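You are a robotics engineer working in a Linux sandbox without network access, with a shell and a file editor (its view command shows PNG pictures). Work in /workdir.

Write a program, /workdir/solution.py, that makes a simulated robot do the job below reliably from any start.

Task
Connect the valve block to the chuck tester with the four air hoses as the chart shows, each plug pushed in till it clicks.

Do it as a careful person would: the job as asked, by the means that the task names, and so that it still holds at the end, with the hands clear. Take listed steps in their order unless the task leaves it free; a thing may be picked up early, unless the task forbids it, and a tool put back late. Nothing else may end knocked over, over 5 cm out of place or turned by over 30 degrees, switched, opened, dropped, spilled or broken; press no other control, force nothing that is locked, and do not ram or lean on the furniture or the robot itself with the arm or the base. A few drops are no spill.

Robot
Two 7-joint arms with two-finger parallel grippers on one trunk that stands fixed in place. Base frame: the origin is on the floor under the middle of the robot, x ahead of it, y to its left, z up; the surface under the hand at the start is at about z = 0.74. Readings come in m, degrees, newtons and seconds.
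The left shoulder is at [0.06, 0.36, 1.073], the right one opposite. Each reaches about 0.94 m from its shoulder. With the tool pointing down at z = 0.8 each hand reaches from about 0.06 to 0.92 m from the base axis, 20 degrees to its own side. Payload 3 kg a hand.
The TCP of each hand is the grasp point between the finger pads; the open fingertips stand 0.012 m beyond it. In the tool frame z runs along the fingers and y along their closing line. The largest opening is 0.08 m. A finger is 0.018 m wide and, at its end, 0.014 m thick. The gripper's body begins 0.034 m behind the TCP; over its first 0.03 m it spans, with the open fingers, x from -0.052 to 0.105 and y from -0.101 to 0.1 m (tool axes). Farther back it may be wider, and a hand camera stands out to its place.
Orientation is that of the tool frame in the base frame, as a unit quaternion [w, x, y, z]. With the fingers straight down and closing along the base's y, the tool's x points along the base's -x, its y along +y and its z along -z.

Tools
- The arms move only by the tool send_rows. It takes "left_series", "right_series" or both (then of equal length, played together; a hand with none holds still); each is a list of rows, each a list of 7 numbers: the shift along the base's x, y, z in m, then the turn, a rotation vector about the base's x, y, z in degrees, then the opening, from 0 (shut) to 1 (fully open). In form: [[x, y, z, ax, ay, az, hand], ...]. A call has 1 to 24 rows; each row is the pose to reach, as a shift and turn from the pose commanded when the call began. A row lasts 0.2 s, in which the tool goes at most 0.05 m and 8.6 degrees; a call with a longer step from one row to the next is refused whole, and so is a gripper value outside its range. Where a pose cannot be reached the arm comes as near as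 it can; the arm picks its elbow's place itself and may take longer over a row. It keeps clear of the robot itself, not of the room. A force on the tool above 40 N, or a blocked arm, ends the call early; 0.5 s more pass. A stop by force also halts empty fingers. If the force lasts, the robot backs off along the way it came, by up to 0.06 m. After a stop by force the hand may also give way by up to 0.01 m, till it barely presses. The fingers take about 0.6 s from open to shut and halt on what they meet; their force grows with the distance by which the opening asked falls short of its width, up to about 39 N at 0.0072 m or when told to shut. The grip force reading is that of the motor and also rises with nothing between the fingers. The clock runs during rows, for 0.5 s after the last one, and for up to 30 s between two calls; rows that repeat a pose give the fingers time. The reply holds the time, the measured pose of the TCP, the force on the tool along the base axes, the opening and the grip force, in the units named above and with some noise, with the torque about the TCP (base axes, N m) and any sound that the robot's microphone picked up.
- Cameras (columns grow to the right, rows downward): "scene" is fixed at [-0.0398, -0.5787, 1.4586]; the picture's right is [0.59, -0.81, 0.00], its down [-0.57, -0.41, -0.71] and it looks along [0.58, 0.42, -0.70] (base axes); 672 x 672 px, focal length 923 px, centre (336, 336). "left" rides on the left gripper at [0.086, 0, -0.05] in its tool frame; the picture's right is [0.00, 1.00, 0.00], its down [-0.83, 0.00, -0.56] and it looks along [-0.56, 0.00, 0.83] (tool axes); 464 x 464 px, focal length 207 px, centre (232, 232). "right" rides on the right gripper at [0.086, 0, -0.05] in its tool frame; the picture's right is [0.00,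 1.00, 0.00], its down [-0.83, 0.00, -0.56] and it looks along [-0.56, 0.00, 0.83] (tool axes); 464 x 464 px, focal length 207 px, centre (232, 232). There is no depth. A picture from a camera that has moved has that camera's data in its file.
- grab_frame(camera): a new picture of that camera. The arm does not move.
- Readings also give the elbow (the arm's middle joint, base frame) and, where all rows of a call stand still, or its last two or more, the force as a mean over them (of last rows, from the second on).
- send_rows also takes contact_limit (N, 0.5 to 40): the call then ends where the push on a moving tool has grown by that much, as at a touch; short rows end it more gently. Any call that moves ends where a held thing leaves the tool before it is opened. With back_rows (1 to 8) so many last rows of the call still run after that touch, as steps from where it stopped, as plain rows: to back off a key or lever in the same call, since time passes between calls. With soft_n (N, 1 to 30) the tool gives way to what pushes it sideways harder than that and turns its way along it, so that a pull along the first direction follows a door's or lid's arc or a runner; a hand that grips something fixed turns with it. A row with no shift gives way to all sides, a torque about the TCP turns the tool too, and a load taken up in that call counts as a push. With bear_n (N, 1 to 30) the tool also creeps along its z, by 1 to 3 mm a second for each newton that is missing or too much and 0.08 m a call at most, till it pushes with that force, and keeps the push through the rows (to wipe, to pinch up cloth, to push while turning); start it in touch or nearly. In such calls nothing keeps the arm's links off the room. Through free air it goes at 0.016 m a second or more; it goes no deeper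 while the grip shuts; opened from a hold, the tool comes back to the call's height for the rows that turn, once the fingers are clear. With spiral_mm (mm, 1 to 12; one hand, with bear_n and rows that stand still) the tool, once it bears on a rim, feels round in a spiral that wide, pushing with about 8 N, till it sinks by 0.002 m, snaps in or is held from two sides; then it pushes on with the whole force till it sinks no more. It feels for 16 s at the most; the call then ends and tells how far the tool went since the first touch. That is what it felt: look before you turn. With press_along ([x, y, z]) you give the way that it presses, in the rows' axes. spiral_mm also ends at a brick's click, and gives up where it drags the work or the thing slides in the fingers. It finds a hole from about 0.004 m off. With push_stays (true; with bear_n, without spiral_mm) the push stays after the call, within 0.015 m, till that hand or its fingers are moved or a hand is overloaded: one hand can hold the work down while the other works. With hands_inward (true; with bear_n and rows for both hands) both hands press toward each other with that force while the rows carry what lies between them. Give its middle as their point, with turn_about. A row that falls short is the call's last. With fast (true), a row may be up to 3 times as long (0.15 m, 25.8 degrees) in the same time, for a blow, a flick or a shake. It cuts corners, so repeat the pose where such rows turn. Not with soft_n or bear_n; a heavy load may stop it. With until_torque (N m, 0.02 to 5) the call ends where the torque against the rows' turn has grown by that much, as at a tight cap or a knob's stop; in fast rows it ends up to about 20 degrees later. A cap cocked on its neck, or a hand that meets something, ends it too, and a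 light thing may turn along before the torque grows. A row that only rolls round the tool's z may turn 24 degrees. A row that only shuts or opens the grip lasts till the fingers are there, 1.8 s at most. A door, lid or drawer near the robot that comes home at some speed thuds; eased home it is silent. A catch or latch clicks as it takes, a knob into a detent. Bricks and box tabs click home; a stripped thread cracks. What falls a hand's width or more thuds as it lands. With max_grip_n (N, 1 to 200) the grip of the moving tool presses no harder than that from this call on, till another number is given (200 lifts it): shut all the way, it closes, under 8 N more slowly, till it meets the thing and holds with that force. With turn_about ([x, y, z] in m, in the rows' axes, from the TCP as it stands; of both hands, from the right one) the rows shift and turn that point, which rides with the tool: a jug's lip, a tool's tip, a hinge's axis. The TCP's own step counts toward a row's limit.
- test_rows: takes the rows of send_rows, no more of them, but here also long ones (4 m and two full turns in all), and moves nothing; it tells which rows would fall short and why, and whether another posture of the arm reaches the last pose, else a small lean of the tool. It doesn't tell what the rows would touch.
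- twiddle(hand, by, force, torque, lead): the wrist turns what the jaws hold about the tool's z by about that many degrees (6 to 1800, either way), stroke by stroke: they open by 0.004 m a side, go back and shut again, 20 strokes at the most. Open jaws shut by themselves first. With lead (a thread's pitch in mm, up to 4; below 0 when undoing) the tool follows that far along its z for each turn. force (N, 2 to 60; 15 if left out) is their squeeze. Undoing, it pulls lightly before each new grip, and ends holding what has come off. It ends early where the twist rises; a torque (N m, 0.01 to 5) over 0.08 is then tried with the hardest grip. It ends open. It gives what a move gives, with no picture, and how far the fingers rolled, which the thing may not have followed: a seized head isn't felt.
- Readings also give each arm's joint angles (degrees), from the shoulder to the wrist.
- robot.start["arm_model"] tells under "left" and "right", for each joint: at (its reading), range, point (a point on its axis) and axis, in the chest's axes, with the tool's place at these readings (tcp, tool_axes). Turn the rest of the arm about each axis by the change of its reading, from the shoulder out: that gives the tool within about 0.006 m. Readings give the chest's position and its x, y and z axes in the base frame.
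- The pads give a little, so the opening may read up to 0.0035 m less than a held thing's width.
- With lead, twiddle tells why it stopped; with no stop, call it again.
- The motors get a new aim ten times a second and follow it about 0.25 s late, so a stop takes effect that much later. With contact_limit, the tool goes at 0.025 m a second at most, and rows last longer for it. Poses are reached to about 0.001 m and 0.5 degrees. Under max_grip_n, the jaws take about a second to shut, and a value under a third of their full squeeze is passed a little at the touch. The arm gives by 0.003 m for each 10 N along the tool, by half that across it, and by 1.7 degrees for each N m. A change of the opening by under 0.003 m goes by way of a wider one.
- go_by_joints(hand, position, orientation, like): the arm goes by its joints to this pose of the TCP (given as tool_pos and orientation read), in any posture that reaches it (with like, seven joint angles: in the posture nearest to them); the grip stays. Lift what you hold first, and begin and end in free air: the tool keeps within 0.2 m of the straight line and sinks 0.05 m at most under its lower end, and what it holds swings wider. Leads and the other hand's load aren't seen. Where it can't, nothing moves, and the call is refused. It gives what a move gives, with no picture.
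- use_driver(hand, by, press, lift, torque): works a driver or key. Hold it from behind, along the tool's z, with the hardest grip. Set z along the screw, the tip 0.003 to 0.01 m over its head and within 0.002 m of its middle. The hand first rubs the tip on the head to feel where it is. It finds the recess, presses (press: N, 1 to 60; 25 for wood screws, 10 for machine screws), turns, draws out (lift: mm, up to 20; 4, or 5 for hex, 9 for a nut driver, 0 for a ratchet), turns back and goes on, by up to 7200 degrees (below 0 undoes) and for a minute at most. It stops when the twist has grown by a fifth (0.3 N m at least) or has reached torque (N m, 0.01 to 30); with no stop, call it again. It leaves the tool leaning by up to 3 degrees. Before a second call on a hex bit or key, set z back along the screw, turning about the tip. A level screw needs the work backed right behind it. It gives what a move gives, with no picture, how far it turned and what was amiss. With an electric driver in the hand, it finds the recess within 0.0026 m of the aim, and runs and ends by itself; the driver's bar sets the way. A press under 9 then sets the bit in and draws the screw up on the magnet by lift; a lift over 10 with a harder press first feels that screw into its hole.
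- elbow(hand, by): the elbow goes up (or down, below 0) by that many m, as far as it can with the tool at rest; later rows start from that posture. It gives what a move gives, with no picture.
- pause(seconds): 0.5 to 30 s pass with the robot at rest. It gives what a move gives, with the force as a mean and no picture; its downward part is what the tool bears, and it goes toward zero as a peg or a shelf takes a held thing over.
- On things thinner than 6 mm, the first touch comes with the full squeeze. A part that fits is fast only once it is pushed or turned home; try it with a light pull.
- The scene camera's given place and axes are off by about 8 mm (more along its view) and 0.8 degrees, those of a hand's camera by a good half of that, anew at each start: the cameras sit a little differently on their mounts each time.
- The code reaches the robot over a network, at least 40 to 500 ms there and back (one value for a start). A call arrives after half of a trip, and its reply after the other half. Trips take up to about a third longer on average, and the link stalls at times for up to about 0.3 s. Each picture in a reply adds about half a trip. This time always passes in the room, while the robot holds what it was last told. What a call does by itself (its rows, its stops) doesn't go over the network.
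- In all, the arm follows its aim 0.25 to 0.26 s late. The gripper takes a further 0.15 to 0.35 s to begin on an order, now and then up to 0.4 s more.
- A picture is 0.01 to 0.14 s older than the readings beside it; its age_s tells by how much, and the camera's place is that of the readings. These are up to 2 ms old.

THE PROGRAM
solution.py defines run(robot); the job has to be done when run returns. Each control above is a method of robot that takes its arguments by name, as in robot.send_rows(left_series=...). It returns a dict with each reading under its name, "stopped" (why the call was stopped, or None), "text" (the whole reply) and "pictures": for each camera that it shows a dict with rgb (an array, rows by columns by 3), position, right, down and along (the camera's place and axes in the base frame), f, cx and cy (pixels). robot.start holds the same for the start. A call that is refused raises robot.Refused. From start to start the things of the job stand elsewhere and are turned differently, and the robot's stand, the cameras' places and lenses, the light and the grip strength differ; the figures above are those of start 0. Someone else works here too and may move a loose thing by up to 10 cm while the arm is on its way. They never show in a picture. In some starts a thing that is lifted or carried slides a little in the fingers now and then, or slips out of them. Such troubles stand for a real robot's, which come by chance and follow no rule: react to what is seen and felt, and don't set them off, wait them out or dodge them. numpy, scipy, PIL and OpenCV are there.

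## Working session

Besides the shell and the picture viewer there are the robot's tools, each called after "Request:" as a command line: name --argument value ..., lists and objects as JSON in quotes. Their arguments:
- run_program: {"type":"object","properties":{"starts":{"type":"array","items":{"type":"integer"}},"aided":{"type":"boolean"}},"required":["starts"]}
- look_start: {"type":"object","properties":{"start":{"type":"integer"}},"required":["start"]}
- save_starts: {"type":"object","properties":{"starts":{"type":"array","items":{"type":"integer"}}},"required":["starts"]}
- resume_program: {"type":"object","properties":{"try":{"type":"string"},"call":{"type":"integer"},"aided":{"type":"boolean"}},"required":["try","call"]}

Start 0 reads:
clock: 0.0
left_tool_pos: [0.5634, 0.1286, 1.0694]
left_orientation: [0.0, 0.0, 1.0, 0.0]
left_wrist_force: [-0.1, 0.3, 0.7]
left_moment: [-0.01, 0.0, 0.03]
left_width: 0.0798
left_finger_force: 0.1
left_joint angles: [18.6, 1.2, 6.2, 117.3, -0.2, 61.5, 24.8]
left_elbow: [0.1429, 0.3234, 1.3867]
right_tool_pos: [0.5977, -0.2842, 1.0671]
right_orientation: [0.0, 0.0, 1.0, 0.0]
right_wrist_force: [-0.6, -1.2, -0.1]
right_moment: [0.0, 0.01, 0.0]
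right_width: 0.0799
right_finger_force: 0.0
right_joint angles: [5.4, -0.5, 2.7, 119.8, 0.0, 60.7, 8.0]
right_elbow: [0.1414, -0.3519, 1.3887]
chest position: [0.0001, -0.0, 1.073]
chest axes: [[1.0, 0.0, 0.0], [0.0, 1.0, 0.0], [0.0, 0.0, 1.0]]
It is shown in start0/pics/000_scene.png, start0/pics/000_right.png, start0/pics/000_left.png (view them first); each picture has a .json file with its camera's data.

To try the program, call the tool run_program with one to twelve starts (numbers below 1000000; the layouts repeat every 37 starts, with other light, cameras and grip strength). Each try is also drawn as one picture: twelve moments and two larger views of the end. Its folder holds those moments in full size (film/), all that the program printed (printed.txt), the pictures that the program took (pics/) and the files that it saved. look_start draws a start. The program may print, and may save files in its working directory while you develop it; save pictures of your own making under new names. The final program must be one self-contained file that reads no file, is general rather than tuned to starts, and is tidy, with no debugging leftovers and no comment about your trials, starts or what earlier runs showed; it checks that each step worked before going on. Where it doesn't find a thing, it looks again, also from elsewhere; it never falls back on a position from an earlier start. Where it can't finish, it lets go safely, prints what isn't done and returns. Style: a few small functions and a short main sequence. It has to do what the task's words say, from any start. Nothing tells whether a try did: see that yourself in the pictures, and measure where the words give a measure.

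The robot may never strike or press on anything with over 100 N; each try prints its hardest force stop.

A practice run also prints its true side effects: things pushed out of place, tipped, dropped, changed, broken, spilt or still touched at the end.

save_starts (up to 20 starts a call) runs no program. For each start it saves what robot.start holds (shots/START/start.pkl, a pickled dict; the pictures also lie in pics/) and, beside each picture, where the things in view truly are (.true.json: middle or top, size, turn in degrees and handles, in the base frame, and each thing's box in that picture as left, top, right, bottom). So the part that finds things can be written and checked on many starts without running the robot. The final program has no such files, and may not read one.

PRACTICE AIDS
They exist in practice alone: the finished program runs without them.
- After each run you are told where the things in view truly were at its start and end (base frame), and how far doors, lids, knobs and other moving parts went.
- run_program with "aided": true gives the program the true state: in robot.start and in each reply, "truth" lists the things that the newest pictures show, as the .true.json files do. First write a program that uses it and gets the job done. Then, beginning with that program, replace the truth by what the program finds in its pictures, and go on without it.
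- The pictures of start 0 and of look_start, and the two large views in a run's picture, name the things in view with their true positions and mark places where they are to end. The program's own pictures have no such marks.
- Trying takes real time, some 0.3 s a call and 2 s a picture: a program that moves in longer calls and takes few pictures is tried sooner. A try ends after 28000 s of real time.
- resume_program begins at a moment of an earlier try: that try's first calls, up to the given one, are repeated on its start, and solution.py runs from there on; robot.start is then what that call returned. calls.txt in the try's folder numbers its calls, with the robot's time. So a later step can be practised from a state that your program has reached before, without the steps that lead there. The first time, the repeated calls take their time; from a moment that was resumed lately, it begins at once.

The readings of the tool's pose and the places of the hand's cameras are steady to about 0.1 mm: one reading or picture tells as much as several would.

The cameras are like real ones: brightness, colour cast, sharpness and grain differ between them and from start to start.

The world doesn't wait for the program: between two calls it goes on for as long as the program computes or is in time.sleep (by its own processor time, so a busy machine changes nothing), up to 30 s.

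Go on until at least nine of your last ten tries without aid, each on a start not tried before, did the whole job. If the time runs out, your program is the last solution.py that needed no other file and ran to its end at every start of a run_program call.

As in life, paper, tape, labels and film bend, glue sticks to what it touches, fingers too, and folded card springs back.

```bash
cd /workdir; ls -laR . | head -50; cat start0/pics/*.json; nproc; python3 -c "import cv2,scipy,numpy;print(cv2.__version__,scipy.__version__,numpy.__version__)"
```

```text
.:
total 16
drwxr-xr-x  4 agent agent 4096 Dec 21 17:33 .
drwxr-xr-x 22 root  root  4096 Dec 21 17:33 ..
drwxr-xr-x  2 agent agent 4096 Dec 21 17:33 pics
drwxr-xr-x  3 agent agent 4096 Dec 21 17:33 start0

./pics:
total 8
drwxr-xr-x 2 agent agent 4096 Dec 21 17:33 .
drwxr-xr-x 4 agent agent 4096 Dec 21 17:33 ..

./start0:
total 12
drwxr-xr-x 3 agent agent 4096 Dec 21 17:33 .
drwxr-xr-x 4 agent agent 4096 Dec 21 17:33 ..
drwxr-xr-x 2 agent agent 4096 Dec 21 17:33 pics

./start0/pics:
total 1136
drwxr-xr-x 2 agent agent   4096 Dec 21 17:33 .
drwxr-xr-x 3 agent agent   4096 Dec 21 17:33 ..
-rw-r--r-- 1 agent agent    194 Jan  1  1970 000_left.json
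-rw-r--r-- 1 agent agent 285802 Jan  1  1970 000_left.png
-rw-r--r-- 1 agent agent    194 Jan  1  1970 000_right.json
-rw-r--r-- 1 agent agent 271536 Jan  1  1970 000_right.png
-rw-r--r-- 1 agent agent    199 Jan  1  1970 000_scene.json
-rw-r--r-- 1 agent agent 581134 Jan  1  1970 000_scene.png
{"position": [0.4768, 0.1293, 1.119], "right": [-0.0018, 1.0, 0.0005], "down": [0.8269, 0.0013, 0.5623], "along": [0.5623, 0.0014, -0.8269], "f": 207.0, "cx": 232.0, "cy": 232.0, "age_s": 0.024}{"position": [0.5113, -0.2839, 1.1177], "right": [-0.0017, 1.0, 0.0006], "down": [0.827, 0.0011, 0.5621], "along": [0.5621, 0.0015, -0.827], "f": 207.0, "cx": 232.0, "cy": 232.0, "age_s": 0.032}{"position": [-0.0398, -0.5787, 1.4586], "right": [0.5855, -0.8107, 0.0], "down": [-0.5674, -0.4098, -0.7142], "along": [0.579, 0.4182, -0.6999], "f": 923.2, "cx": 336.0, "cy": 336.0, "age_s": 0.096}2
4.12.0 1.16.1 2.3.5
```

View /workdir/start0/pics/000_scene.png

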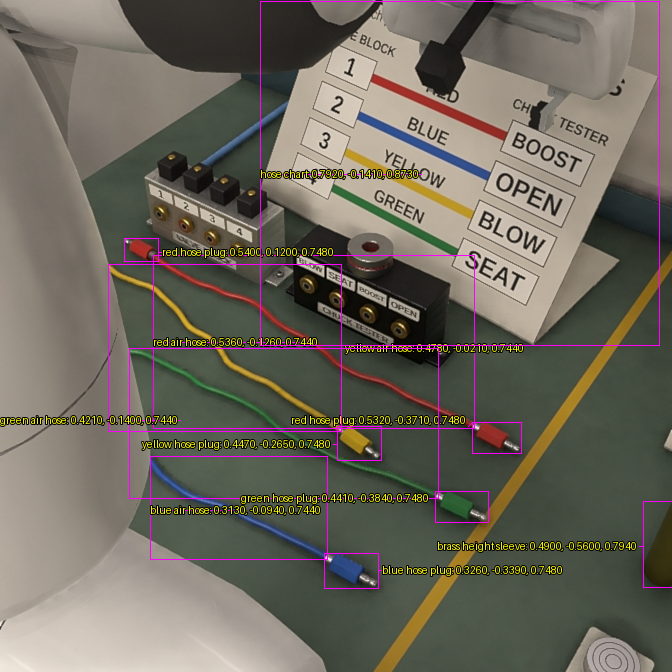

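View /workdir/start0/pics/000_right.png

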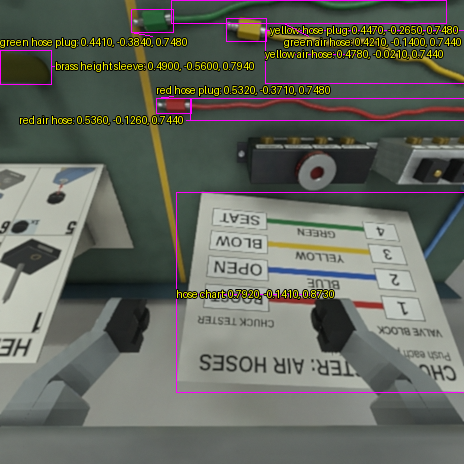

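View /workdir/start0/pics/000_left.png

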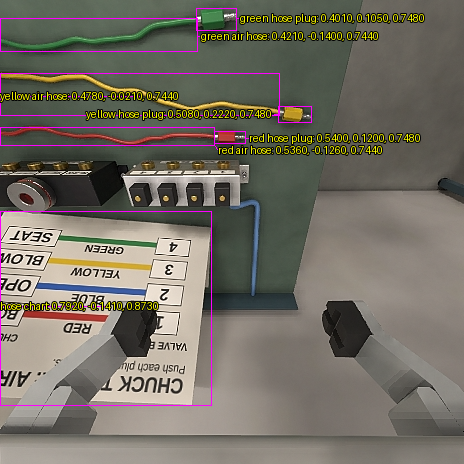

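Request:
save_starts --starts '[0,1,2,3,4,5,6,7,8,9,10,11,12,13,14,15,16,17,18,19]'

```text
shots/0: start.pkl, pics/000_scene.true.json, pics/000_right.true.json, pics/000_left.true.json
shots/1: start.pkl, pics/000_scene.true.json, pics/000_right.true.json, pics/000_left.true.json
shots/2: start.pkl, pics/000_scene.true.json, pics/000_right.true.json, pics/000_left.true.json
shots/3: start.pkl, pics/000_scene.true.json, pics/000_right.true.json, pics/000_left.true.json
shots/4: start.pkl, pics/000_scene.true.json, pics/000_right.true.json, pics/000_left.true.json
shots/5: start.pkl, pics/000_scene.true.json, pics/000_right.true.json, pics/000_left.true.json
shots/6: start.pkl, pics/000_scene.true.json, pics/000_right.true.json, pics/000_left.true.json
shots/7: start.pkl, pics/000_scene.true.json, pics/000_right.true.json, pics/000_left.true.json
shots/8: start.pkl, pics/000_scene.true.json, pics/000_right.true.json, pics/000_left.true.json
shots/9: start.pkl, pics/000_scene.true.json, pics/000_right.true.json, pics/000_left.true.json
shots/10: start.pkl, pics/000_scene.true.json, pics/000_right.true.json, pics/000_left.true.json
shots/11: start.pkl, pics/000_scene.true.json, pics/000_right.true.json, pics/000_left.true.json
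shots/12: start.pkl, pics/000_scene.true.json, pics/000_right.true.json, pics/000_left.true.json
shots/13: start.pkl, pics/000_scene.true.json, pics/000_right.true.json, pics/000_left.true.json
shots/14: start.pkl, pics/000_scene.true.json, pics/000_right.true.json, pics/000_left.true.json
shots/15: start.pkl, pics/000_scene.true.json, pics/000_right.true.json, pics/000_left.true.json
shots/16: start.pkl, pics/000_scene.true.json, pics/000_right.true.json, pics/000_left.true.json
shots/17: start.pkl, pics/000_scene.true.json, pics/000_right.true.json, pics/000_left.true.json
shots/18: start.pkl, pics/000_scene.true.json, pics/000_right.true.json, pics/000_left.true.json
shots/19: start.pkl, pics/000_scene.true.json, pics/000_right.true.json, pics/000_left.true.json
```

Request:
save_starts --starts '[20,21,22,23,24,25,26,27,28,29,30,31,32,33,34,35,36]'

```text
shots/20: start.pkl, pics/000_scene.true.json, pics/000_right.true.json, pics/000_left.true.json
shots/21: start.pkl, pics/000_scene.true.json, pics/000_right.true.json, pics/000_left.true.json
shots/22: start.pkl, pics/000_scene.true.json, pics/000_right.true.json, pics/000_left.true.json
shots/23: start.pkl, pics/000_scene.true.json, pics/000_right.true.json, pics/000_left.true.json
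shots/24: start.pkl, pics/000_scene.true.json, pics/000_right.true.json, pics/000_left.true.json
shots/25: start.pkl, pics/000_scene.true.json, pics/000_right.true.json, pics/000_left.true.json
shots/26: start.pkl, pics/000_scene.true.json, pics/000_right.true.json, pics/000_left.true.json
shots/27: start.pkl, pics/000_scene.true.json, pics/000_right.true.json, pics/000_left.true.json
shots/28: start.pkl, pics/000_scene.true.json, pics/000_right.true.json, pics/000_left.true.json
shots/29: start.pkl, pics/000_scene.true.json, pics/000_right.true.json, pics/000_left.true.json
shots/30: start.pkl, pics/000_scene.true.json, pics/000_right.true.json, pics/000_left.true.json
shots/31: start.pkl, pics/000_scene.true.json, pics/000_right.true.json, pics/000_left.true.json
shots/32: start.pkl, pics/000_scene.true.json, pics/000_right.true.json, pics/000_left.true.json
shots/33: start.pkl, pics/000_scene.true.json, pics/000_right.true.json, pics/000_left.true.json
shots/34: start.pkl, pics/000_scene.true.json, pics/000_right.true.json, pics/000_left.true.json
shots/35: start.pkl, pics/000_scene.true.json, pics/000_right.true.json, pics/000_left.true.json
shots/36: start.pkl, pics/000_scene.true.json, pics/000_right.true.json, pics/000_left.true.json
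```

```bash
cd /workdir; ls -R shots/0; cat shots/0/pics/000_scene.true.json; python3 -c "
import pickle
s=pickle.load(open('shots/0/start.pkl','rb'))
for k,v in s.items():
    if k!='pictures': print(k,repr(v))
for k,v in s['pictures'].items(): print(k,{a:(b if a!='rgb' else b.shape) for a,b in v.items()})
"
```

```text
shots/0:
pics
start.pkl

shots/0/pics:
000_left.json
000_left.png
000_left.true.json
000_right.json
000_right.png
000_right.true.json
000_scene.json
000_scene.png
000_scene.true.json
{"time_s": 0.0, "things": [{"name": "red air hose", "centre": [0.536, -0.126, 0.744], "corners": [[0.533, -0.347, 0.748], [0.533, -0.347, 0.748], [0.539, 0.095, 0.748], [0.539, 0.095, 0.748]], "top_z": 0.748, "box": [153, 255, 474, 428]}, {"name": "red hose plug", "centre": [0.54, 0.12, 0.748], "size": [0.016, 0.018, 0.051], "yaw": -168.0, "tilt": 90, "foot_top_z": [0.74, 0.756], "box": [124, 238, 158, 261]}, {"name": "red hose plug", "centre": [0.532, -0.371, 0.748], "size": [0.016, 0.018, 0.051], "yaw": -164.0, "tilt": 90, "foot_top_z": [0.74, 0.756], "box": [472, 422, 521, 453]}, {"name": "blue air hose", "centre": [0.313, -0.094, 0.744], "corners": [[0.3, 0.126, 0.748], [0.325, -0.315, 0.748], [0.325, -0.315, 0.748], [0.3, 0.126, 0.748]], "top_z": 0.748, "box": [150, 456, 327, 559]}, {"name": "blue hose plug", "centre": [0.326, -0.339, 0.748], "size": [0.016, 0.018, 0.051], "yaw": -167.0, "tilt": 90, "foot_top_z": [0.74, 0.756], "box": [324, 553, 378, 588]}, {"name": "yellow air hose", "centre": [0.478, -0.021, 0.744], "corners": [[0.451, -0.241, 0.748], [0.451, -0.241, 0.748], [0.505, 0.198, 0.748], [0.505, 0.198, 0.748]], "top_z": 0.748, "box": [108, 264, 341, 431]}, {"name": "yellow hose plug", "centre": [0.508, 0.222, 0.748], "size": [0.016, 0.018, 0.051], "yaw": -168.0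, "tilt": 90, "foot_top_z": [0.74, 0.756]}, {"name": "yellow hose plug", "centre": [0.447, -0.265, 0.748], "size": [0.016, 0.018, 0.051], "yaw": -169.0, "tilt": 90, "foot_top_z": [0.74, 0.756], "box": [337, 426, 381, 460]}, {"name": "green air hose", "centre": [0.421, -0.14, 0.744], "corners": [[0.403, 0.081, 0.748], [0.439, -0.36, 0.748], [0.439, -0.36, 0.748], [0.403, 0.081, 0.748]], "top_z": 0.748, "box": [129, 348, 438, 498]}, {"name": "green hose plug", "centre": [0.401, 0.105, 0.748], "size": [0.016, 0.018, 0.051], "yaw": -163.0, "tilt": 90, "foot_top_z": [0.74, 0.756]}, {"name": "green hose plug", "centre": [0.441, -0.384, 0.748], "size": [0.016, 0.018, 0.051], "yaw": -162.0, "tilt": 90, "foot_top_z": [0.74, 0.756], "box": [435, 491, 488, 522]}, {"name": "hose chart", "centre": [0.792, -0.141, 0.873], "size": [0.42, 0.193, 0.265], "yaw": -96.0, "tilt": 0, "foot_top_z": [0.74, 1.005], "box": [260, 1, 659, 345]}, {"name": "brass height sleeve", "centre": [0.49, -0.56, 0.794], "size": [0.032, 0.032, 0.108], "yaw": -90.0, "tilt": 0, "foot_top_z": [0.74, 0.848], "box": [643, 501, 672, 587]}]}stopped None
text 'clock: 0.0\nleft_tool_pos: [0.5634, 0.1286, 1.0694]\nleft_orientation: [0.0, 0.0, 1.0, 0.0]\nleft_wrist_force: [-0.1, 0.3, 0.7]\nleft_moment: [-0.01, 0.0, 0.03]\nleft_width: 0.0798\nleft_finger_force: 0.1\nleft_joint angles: [18.6, 1.2, 6.2, 117.3, -0.2, 61.5, 24.8]\nleft_elbow: [0.1429, 0.3234, 1.3867]\nright_tool_pos: [0.5977, -0.2842, 1.0671]\nright_orientation: [0.0, 0.0, 1.0, 0.0]\nright_wrist_force: [-0.6, -1.2, -0.1]\nright_moment: [0.0, 0.01, 0.0]\nright_width: 0.0799\nright_finger_force: 0.0\nright_joint angles: [5.4, -0.5, 2.7, 119.8, 0.0, 60.7, 8.0]\nright_elbow: [0.1414, -0.3519, 1.3887]\nchest position: [0.0001, -0.0, 1.073]\nchest axes: [[1.0, 0.0,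 0.0], [0.0, 1.0, 0.0], [0.0, 0.0, 1.0]]'
clock 0.0
left_tool_pos [0.5634, 0.1286, 1.0694]
left_orientation [0.0, 0.0, 1.0, 0.0]
left_wrist_force [-0.1, 0.3, 0.7]
left_moment [-0.01, 0.0, 0.03]
left_width 0.0798
left_finger_force 0.1
left_joint angles [18.6, 1.2, 6.2, 117.3, -0.2, 61.5, 24.8]
left_elbow [0.1429, 0.3234, 1.3867]
right_tool_pos [0.5977, -0.2842, 1.0671]
right_orientation [0.0, 0.0, 1.0, 0.0]
right_wrist_force [-0.6, -1.2, -0.1]
right_moment [0.0, 0.01, 0.0]
right_width 0.0799
right_finger_force 0.0
right_joint angles [5.4, -0.5, 2.7, 119.8, 0.0, 60.7, 8.0]
right_elbow [0.1414, -0.3519, 1.3887]
chest position [0.0001, -0.0, 1.073]
chest axes [[1.0, 0.0, 0.0], [0.0, 1.0, 0.0], [0.0, 0.0, 1.0]]
arm_model {'left': {'at': [18.57, 1.23, 6.16, 117.31, -0.15, 61.46, 24.8], 'range': [[-164.0, 164.0], [-99.0, 99.0], [-164.0, 164.0], [6.0, 174.0], [-164.0, 164.0], [-33.0, 179.0], [-209.0, 119.0]], 'point': [[0.06, 0.36, 0.0], [0.06, 0.36, 0.0], [0.0664, 0.3578, 0.3159], [0.1413, 0.3233, 0.3142], [0.4834, 0.1655, 0.2033], [0.4834, 0.1655, 0.2033], [0.5633, 0.1286, 0.0963]], 'axis': [[0.0, 0.0, -1.0], [0.3185, 0.9479, 0.0], [-0.0203, 0.0068, -0.9998], [0.4183, 0.9083, -0.0023], [-0.7976, 0.3685, 0.4776], [0.4195, 0.9078, 0.0], [-0.0001, 0.0, 1.0]], 'slides': [False, False, False, False, False, False, False], 'tcp': [0.5634, 0.1286, -0.0037], 'tool_axes': [[-1.0, 0.0001, -0.0001], [0.0001, 1.0, 0.0], [0.0001, 0.0, -1.0]]}, 'right': {'at': [5.35, -0.53, 2.67, 119.79, 0.03, 60.74, 8.01], 'range': [[-164.0, 164.0], [-99.0, 99.0], [-164.0, 164.0], [6.0, 174.0], [-164.0, 164.0], [-33.0, 179.0], [-209.0, 119.0]], 'point': [[0.06, -0.36, 0.0], [0.06, -0.36, 0.0], [0.0571, -0.3603, 0.316], [0.1388, -0.3488, 0.3168], [0.5104, -0.2964, 0.201], [0.5104, -0.2964, 0.201], [0.5976, -0.2842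, 0.094]], 'axis': [[0.0, 0.0, 1.0], [-0.0933, 0.9956, 0.0], [-0.0092, -0.0009, 1.0], [-0.1396, 0.9902, -0.0004], [0.8639, 0.1216, -0.4888], [-0.1394, 0.9902, 0.0], [0.0, 0.0, -1.0]], 'slides': [False, False, False, False, False, False, False], 'tcp': [0.5976, -0.2842, -0.006], 'tool_axes': [[-1.0, 0.0, 0.0], [0.0, 1.0, 0.0], [0.0, 0.0, -1.0]]}}
scene {'position': array([-0.0398, -0.5787,  1.4586]), 'right': array([ 0.5855, -0.8107,  0.    ]), 'down': array([-0.5674, -0.4098, -0.7142]), 'along': array([ 0.579 ,  0.4182, -0.6999]), 'f': 923.2, 'cx': 336.0, 'cy': 336.0, 'age_s': 0.096, 'rgb': (672, 672, 3)}
right {'position': array([ 0.5113, -0.2839,  1.1177]), 'right': array([-1.7e-03,  1.0e+00,  6.0e-04]), 'down': array([0.827 , 0.0011, 0.5621]), 'along': array([ 0.5621,  0.0015, -0.827 ]), 'f': 207.0, 'cx': 232.0, 'cy': 232.0, 'age_s': 0.032, 'rgb': (464, 464, 3)}
left {'position': array([0.4768, 0.1293, 1.119 ]), 'right': array([-1.8e-03,  1.0e+00,  5.0e-04]), 'down': array([0.8269, 0.0013, 0.5623]), 'along': array([ 0.5623,  0.0014, -0.8269]), 'f': 207.0, 'cx': 232.0, 'cy': 232.0, 'age_s': 0.024, 'rgb': (464, 464, 3)}
```

```bash
cd /workdir; mkdir -p v; python3 -c "
from PIL import Image
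for k in range(0,4):
    W=Image.new('RGB',(672*3,672*2))
    for i in range(6):
        W.paste(Image.open(f'shots/{k*6+i}/pics/000_scene.png'),(672*(i%3),672*(i//3)))
    W.save(f'v/scenes{k}.png')
"
```

```text
(no output)
```

View /workdir/v/scenes0.png

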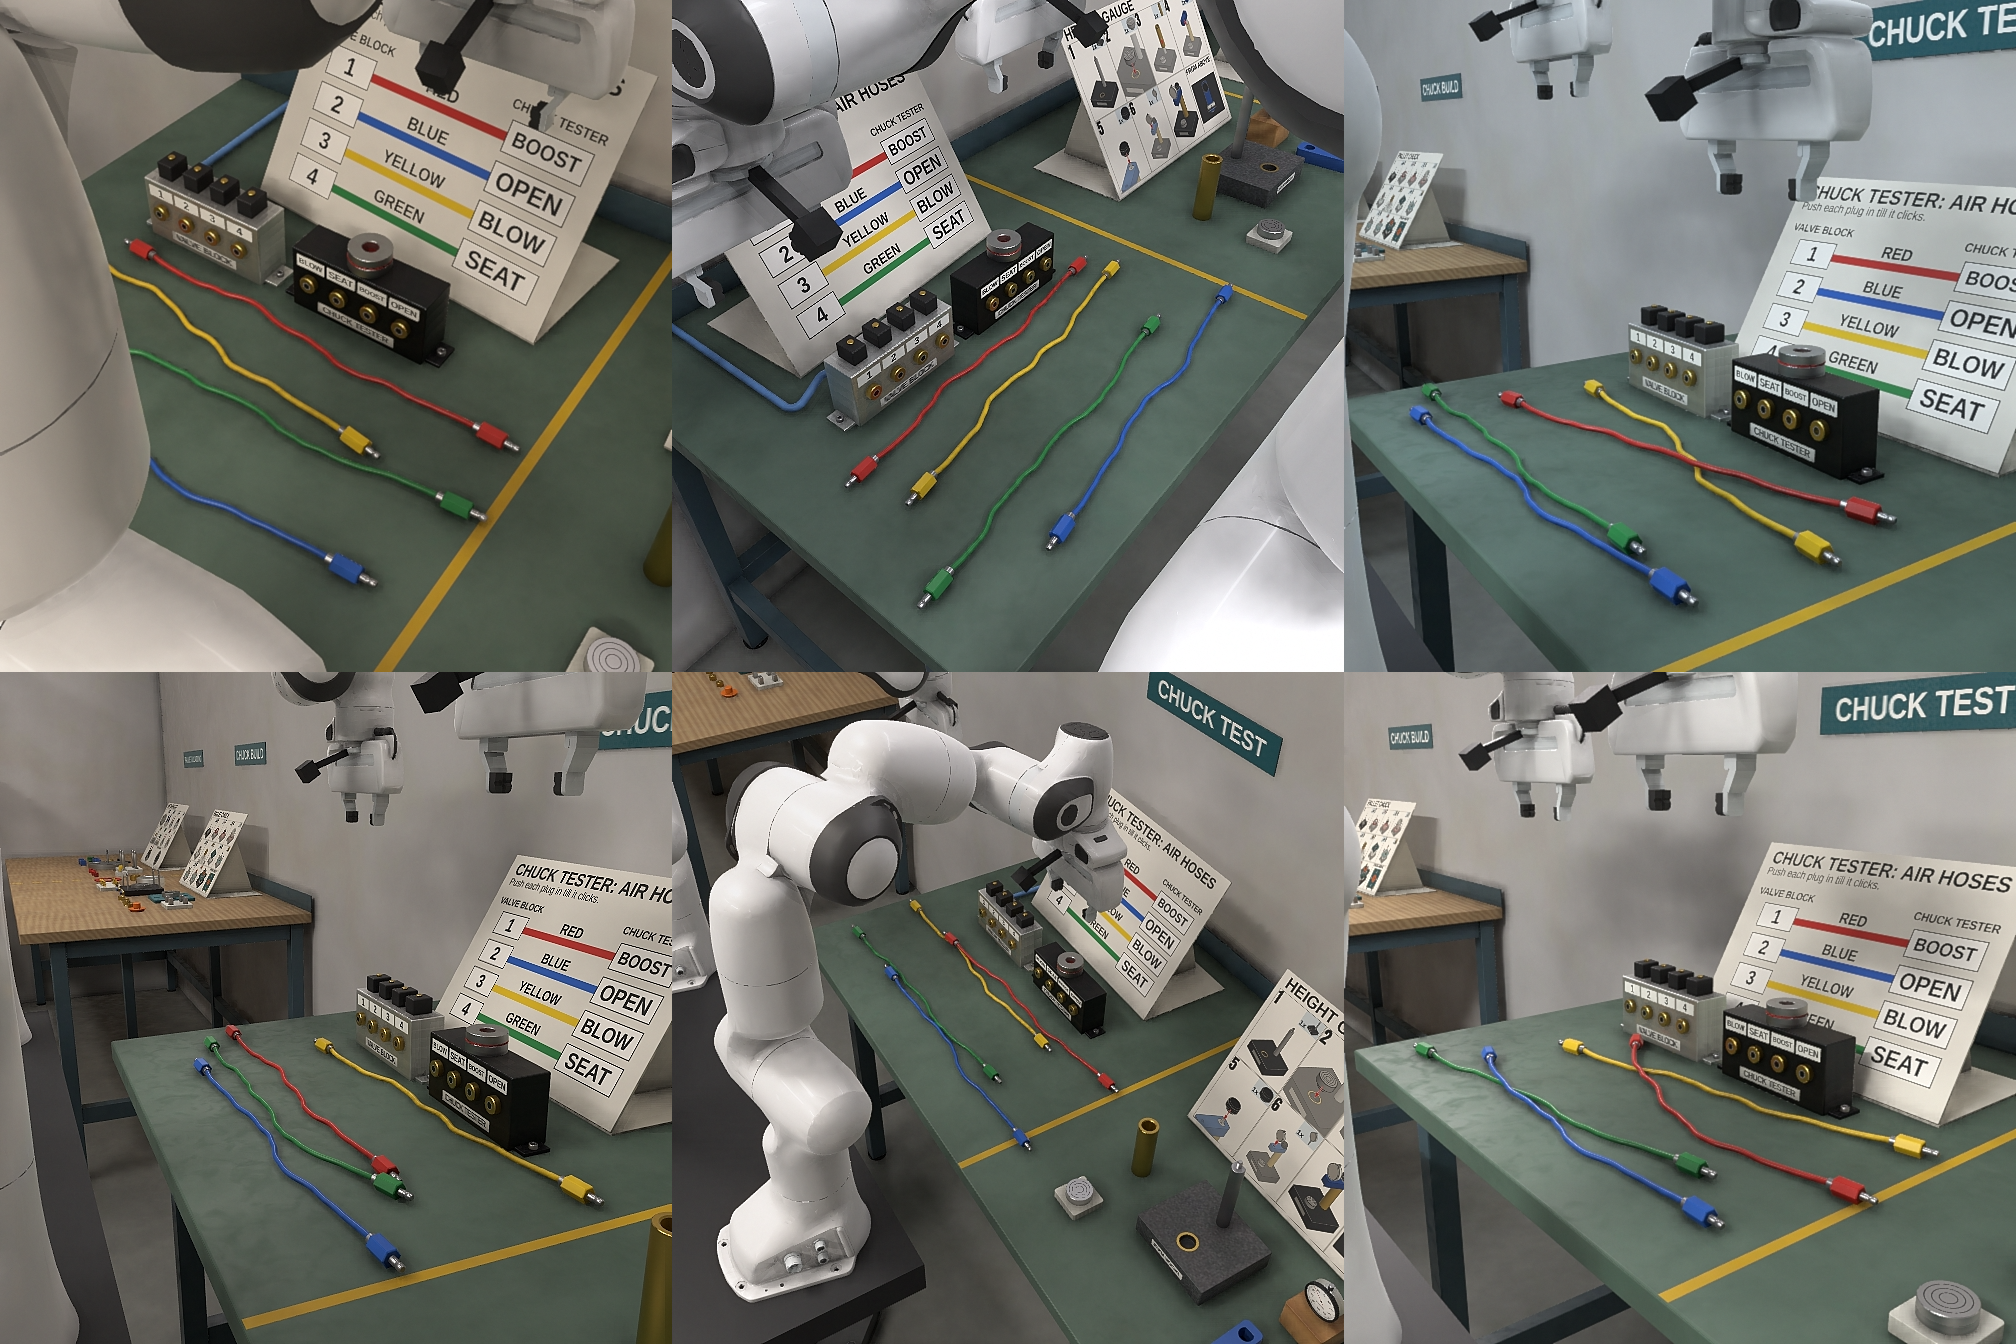

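View /workdir/v/scenes1.png

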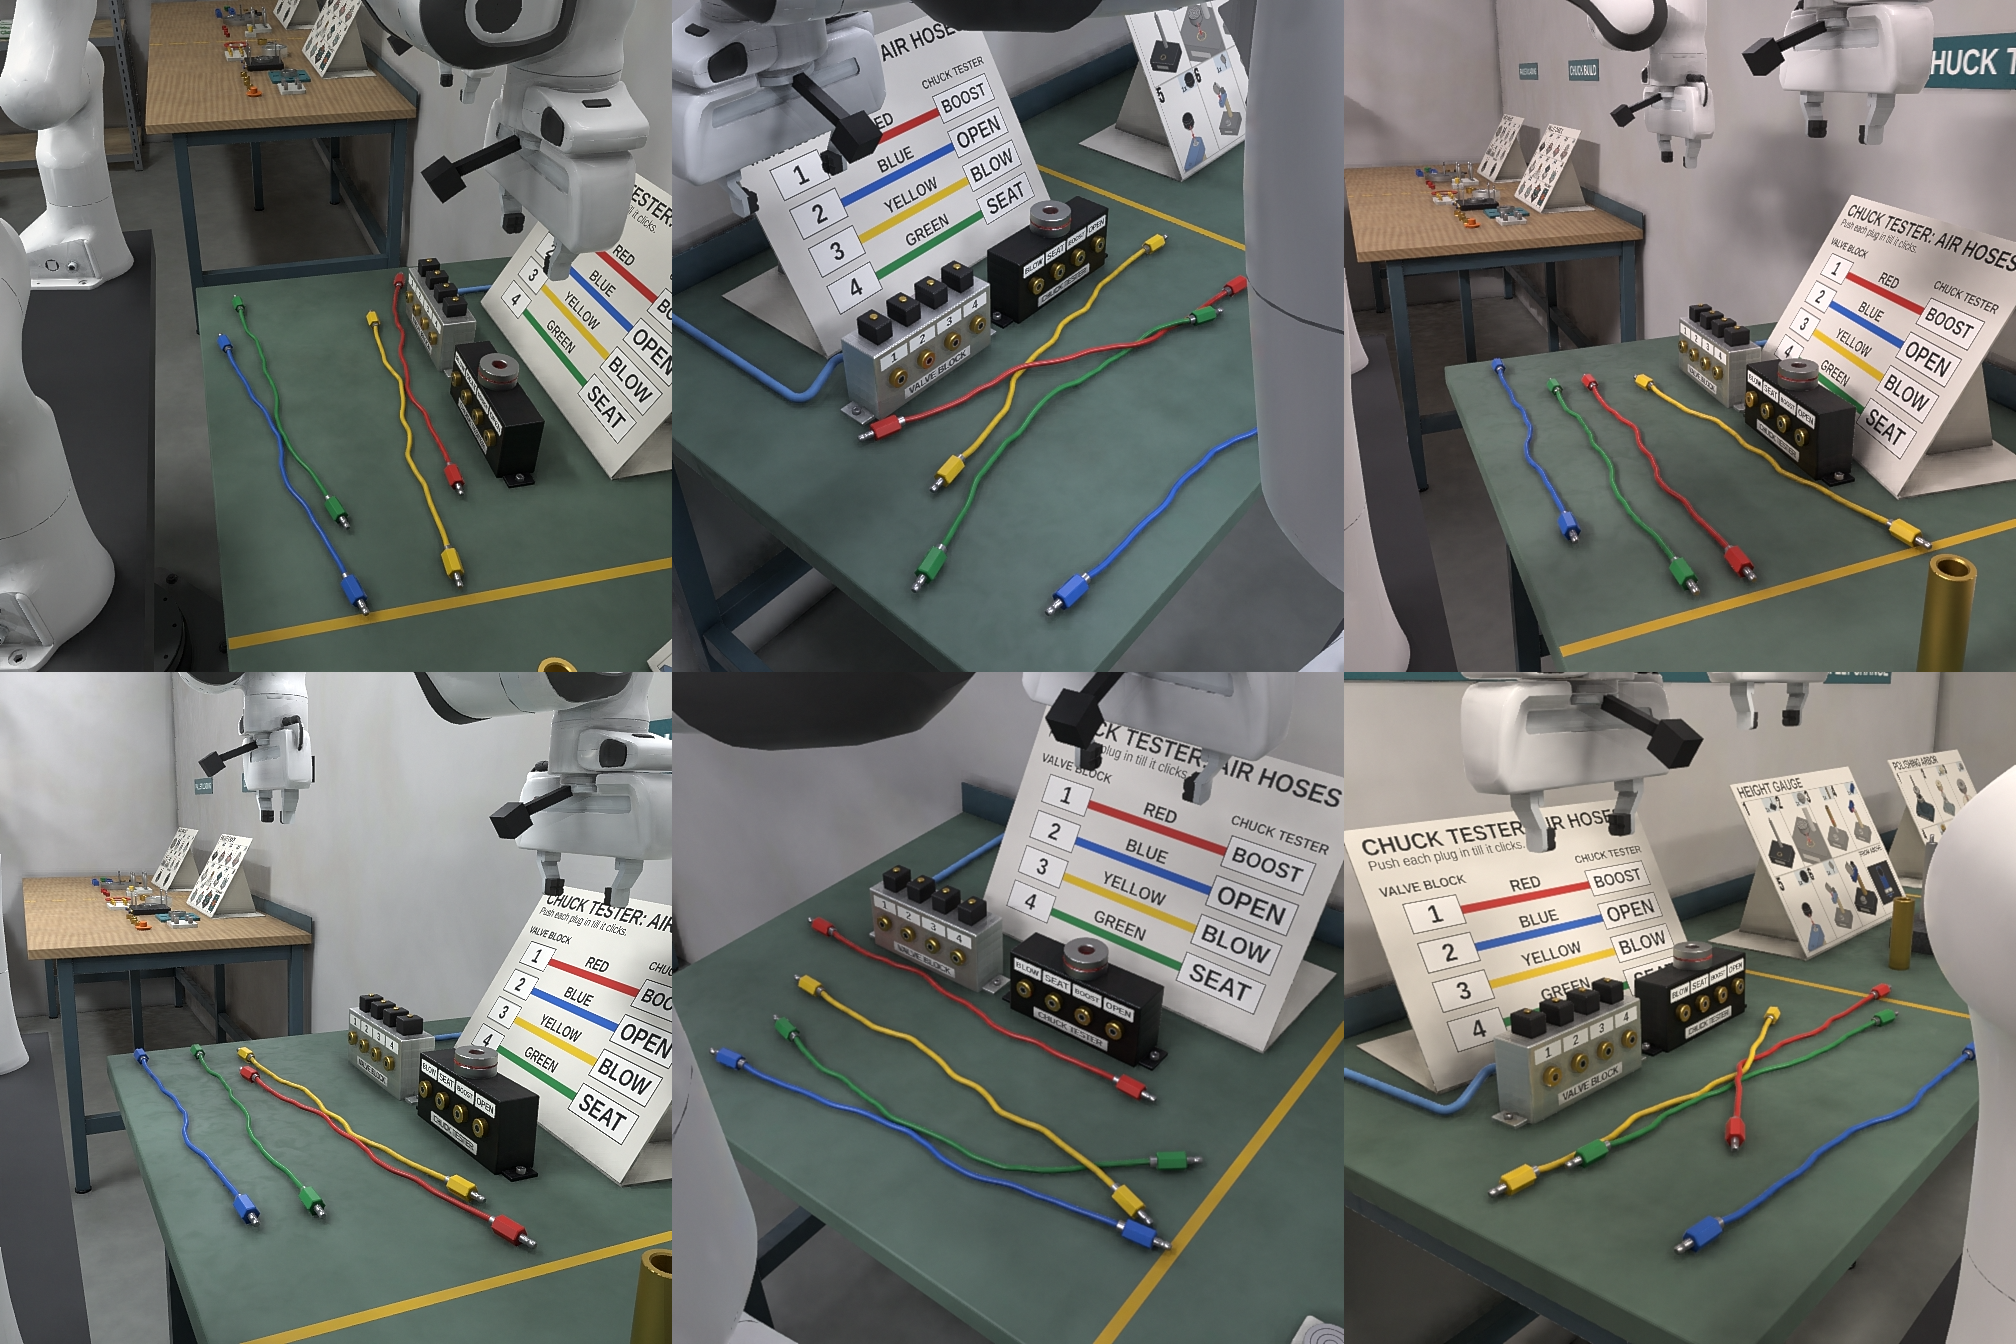

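```bash
cd /workdir; python3 -c "
from PIL import Image
W=Image.new('RGB',(400*5,400*5))
for i in range(25):
    W.paste(Image.open(f'shots/{12+i}/pics/000_scene.png').resize((400,400),Image.LANCZOS),(400*(i%5),400*(i//5)))
W.save(f'v/scenesall.png')
"
python3 - <<'E'
import json,pickle,numpy as np
for s in range(37):
    T={}
    for c in ('scene','left','right'):
        for t in json.load(open(f'/workdir/shots/{s}/pics/000_{c}.true.json'))['things']:
            T[(t['name'],tuple(t['centre']))]=t
    st=pickle.load(open(f'/workdir/shots/{s}/start.pkl','rb'))
    ch=[t for t in T.values() if t['name']=='hose chart']
    print(s,'chart',[(t['centre'],t['yaw']) for t in ch],'L',st['left_tool_pos'],'R',st['right_tool_pos'],st['chest position'],[round(st['pictures'][c]['f']) for c in ('scene','left','right')], {t['name'] for t in T.values() if 'hose' not in t['name']})
E
```

```text
0 chart [([0.792, -0.141, 0.873], -96.0)] L [0.5634, 0.1286, 1.0694] R [0.5977, -0.2842, 1.0671] [0.0001, -0.0, 1.073] [923, 207, 207] {'brass height sleeve'}
1 chart [([0.812, 0.025, 0.873], -86.0)] L [0.5281, 0.3387, 1.0644] R [0.596, -0.1012, 1.0776] [0.0, 0.0, 1.073] [758, 207, 207] set()
2 chart [([0.794, -0.123, 0.873], -88.0)] L [0.5136, 0.1759, 1.1177] R [0.4866, -0.2446, 1.0246] [0.0, -0.0, 1.073] [858, 207, 207] {'anvil holder', 'brass height sleeve'}
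3 chart [([0.803, -0.06, 0.873], -91.0)] L [0.6438, 0.2543, 1.0646] R [0.5278, -0.325, 1.1212] [0.0, -0.0003, 1.073] [787, 207, 207] {'brass height sleeve'}
4 chart [([0.851, -0.025, 0.873], -91.0)] L [0.6098, 0.3366, 1.0802] R [0.5855, -0.2065, 1.0657] [-0.0, 0.0001, 1.0732] [923, 207, 207] {'brass height sleeve'}
5 chart [] L [0.5284, 0.1139, 1.0573] R [0.4234, -0.3261, 1.0875] [-0.0001, -0.0001, 1.073] [835, 207, 207] {'anvil holder', 'brass height sleeve', 'round anvil'}
6 chart [([0.806, -0.125, 0.873], -89.0)] L [0.6629, 0.1692, 1.0813] R [0.5567, -0.3362, 1.0775] [0.0, 0.0001, 1.0731] [714, 207, 207] {'brass height sleeve'}
7 chart [([0.848, -0.102, 0.873], -88.0)] L [0.6617, 0.1752, 1.0241] R [0.5441, -0.2618, 1.1065] [0.0001, 0.0001, 1.0731] [923, 207, 207] {'brass height sleeve'}
8 chart [([0.758, -0.128, 0.873], -97.0)] L [0.6269, 0.254, 1.0526] R [0.5921, -0.2434, 1.1271] [0.0, -0.0001, 1.0729] [776, 207, 207] set()
9 chart [([0.802, -0.075, 0.873], -96.0)] L [0.4917, 0.2583, 1.101] R [0.6666, -0.1953, 1.0369] [-0.0002, -0.0001, 1.0731] [748, 207, 207] {'brass height sleeve'}
10 chart [([0.887, -0.099, 0.873], -92.0)] L [0.448, 0.2512, 1.0932] R [0.58, -0.2354, 1.1295] [-0.0001, 0.0, 1.0731] [923, 207, 207] {'brass height sleeve'}
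11 chart [([0.773, 0.026, 0.873], -99.0)] L [0.4802, 0.2491, 1.0415] R [0.5131, -0.0929, 1.117] [-0.0, 0.0, 1.0731] [855, 207, 207] set()
12 chart [([0.865, -0.105, 0.873], -89.0)] L [0.5815, 0.2768, 1.1132] R [0.6194, -0.3083, 1.0785] [-0.0001, -0.0, 1.0732] [667, 207, 207] {'anvil holder', 'brass height sleeve', 'round anvil'}
13 chart [([0.776, -0.136, 0.873], -103.0)] L [0.6658, 0.1893, 1.0941] R [0.5306, -0.2929, 1.0317] [-0.0002, -0.0001, 1.0729] [882, 207, 207] {'brass height sleeve'}
14 chart [([0.868, -0.092, 0.873], -89.0)] L [0.6421, 0.1178, 1.111] R [0.5111, -0.3175, 1.0711] [-0.0, -0.0001, 1.0731] [816, 207, 207] {'anvil holder', 'brass height sleeve', 'round anvil'}
15 chart [([0.744, -0.068, 0.873], -95.0)] L [0.5772, 0.1302, 1.0542] R [0.5735, -0.3596, 1.0264] [-0.0001, -0.0001, 1.0729] [923, 207, 207] {'anvil holder', 'brass height sleeve', 'round anvil'}
16 chart [([0.788, -0.179, 0.873], -101.0)] L [0.5294, 0.2118, 1.1153] R [0.5162, -0.3078, 1.0331] [0.0001, -0.0001, 1.0729] [757, 207, 207] {'anvil holder', 'brass height sleeve', 'round anvil'}
17 chart [([0.802, -0.15, 0.873], -88.0)] L [0.546, 0.2026, 1.0421] R [0.5047, -0.218, 1.0282] [-0.0, 0.0001, 1.073] [830, 207, 207] {'brass height sleeve'}
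18 chart [] L [0.4072, 0.0512, 1.0667] R [0.4949, -0.2723, 1.1152] [0.0, 0.0, 1.0731] [618, 207, 207] set()
19 chart [([0.794, -0.23, 0.873], -93.0)] L [0.5156, 0.147, 1.1108] R [0.5975, -0.3268, 1.0452] [0.0, 0.0002, 1.073] [880, 207, 207] {'brass height sleeve'}
20 chart [([0.828, -0.071, 0.873], -87.0)] L [0.4853, 0.1683, 1.1328] R [0.5324, -0.155, 1.1182] [-0.0, 0.0001, 1.073] [652, 207, 207] set()
21 chart [([0.757, -0.131, 0.873], -108.0)] L [0.5604, 0.316, 1.087] R [0.4878, -0.165, 1.0807] [0.0001, 0.0, 1.073] [784, 207, 207] {'brass height sleeve'}
22 chart [([0.769, -0.234, 0.873], -88.0)] L [0.4094, 0.0308, 1.0862] R [0.4307, -0.3156, 1.0458] [0.0, -0.0002, 1.073] [861, 207, 207] {'brass height sleeve'}
23 chart [([0.848, -0.122, 0.873], -97.0)] L [0.6435, 0.169, 1.0298] R [0.6067, -0.3196, 1.071] [0.0002, 0.0, 1.0729] [923, 207, 207] {'anvil holder', 'brass height sleeve', 'round anvil'}
24 chart [([0.785, -0.148, 0.873], -97.0)] L [0.5047, 0.1249, 1.0993] R [0.4829, -0.263, 1.0367] [-0.0001, 0.0, 1.073] [912, 207, 207] {'brass height sleeve'}
25 chart [([0.769, -0.092, 0.873], -86.0)] L [0.5399, 0.151, 1.0985] R [0.5615, -0.2373, 1.0682] [-0.0001, 0.0001, 1.0731] [911, 207, 207] {'brass height sleeve'}
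26 chart [([0.788, -0.21, 0.873], -80.0)] L [0.6601, 0.1256, 1.0398] R [0.4598, -0.4703, 1.089] [-0.0002, 0.0, 1.0731] [878, 207, 207] {'anvil holder', 'brass height sleeve', 'round anvil'}
27 chart [] L [0.5012, 0.24, 1.0742] R [0.5704, -0.2886, 1.0366] [0.0001, -0.0, 1.0729] [923, 207, 207] {'anvil holder', 'brass height sleeve', 'round anvil'}
28 chart [([0.747, -0.26, 0.873], -91.0)] L [0.4074, 0.0501, 1.0477] R [0.3982, -0.3429, 1.0348] [0.0001, -0.0002, 1.073] [909, 207, 207] {'anvil holder', 'brass height sleeve', 'round anvil'}
29 chart [([0.772, -0.078, 0.873], -83.0)] L [0.6668, 0.199, 1.1147] R [0.5368, -0.2387, 1.1035] [-0.0001, -0.0, 1.073] [923, 207, 207] {'brass height sleeve'}
30 chart [([0.795, -0.078, 0.873], -85.0)] L [0.6639, 0.1956, 1.0929] R [0.4437, -0.2643, 1.0707] [-0.0001, -0.0001, 1.073] [906, 207, 207] {'anvil holder', 'brass height sleeve', 'round anvil'}
31 chart [([0.801, -0.044, 0.873], -86.0)] L [0.5194, 0.3504, 1.0567] R [0.668, -0.1949, 1.0545] [-0.0001, 0.0001, 1.073] [923, 207, 207] {'brass height sleeve'}
32 chart [([0.752, -0.081, 0.873], -91.0)] L [0.617, 0.2527, 1.0458] R [0.434, -0.2863, 1.0867] [0.0, 0.0001, 1.0729] [839, 207, 207] {'anvil holder', 'brass height sleeve', 'round anvil'}
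33 chart [([0.818, -0.135, 0.873], -89.0)] L [0.5779, 0.1602, 1.0368] R [0.5044, -0.3131, 1.0724] [-0.0002, 0.0001, 1.073] [739, 207, 207] {'anvil holder', 'brass height sleeve', 'round anvil'}
34 chart [([0.754, -0.073, 0.873], -97.0)] L [0.5279, 0.1518, 1.1098] R [0.4449, -0.2647, 1.0556] [0.0, 0.0001, 1.0732] [817, 207, 207] {'anvil holder', 'brass height sleeve', 'round anvil'}
35 chart [] L [0.5769, 0.117, 1.036] R [0.536, -0.426, 1.0516] [0.0001, 0.0001, 1.0729] [853, 207, 207] {'anvil holder', 'brass height sleeve', 'round anvil', 'granite gauge stand'}
36 chart [] L [0.5343, 0.218, 1.0935] R [0.4574, -0.2988, 1.1092] [0.0001, -0.0001, 1.0731] [923, 207, 207] {'brass height sleeve', 'round anvil'}
```

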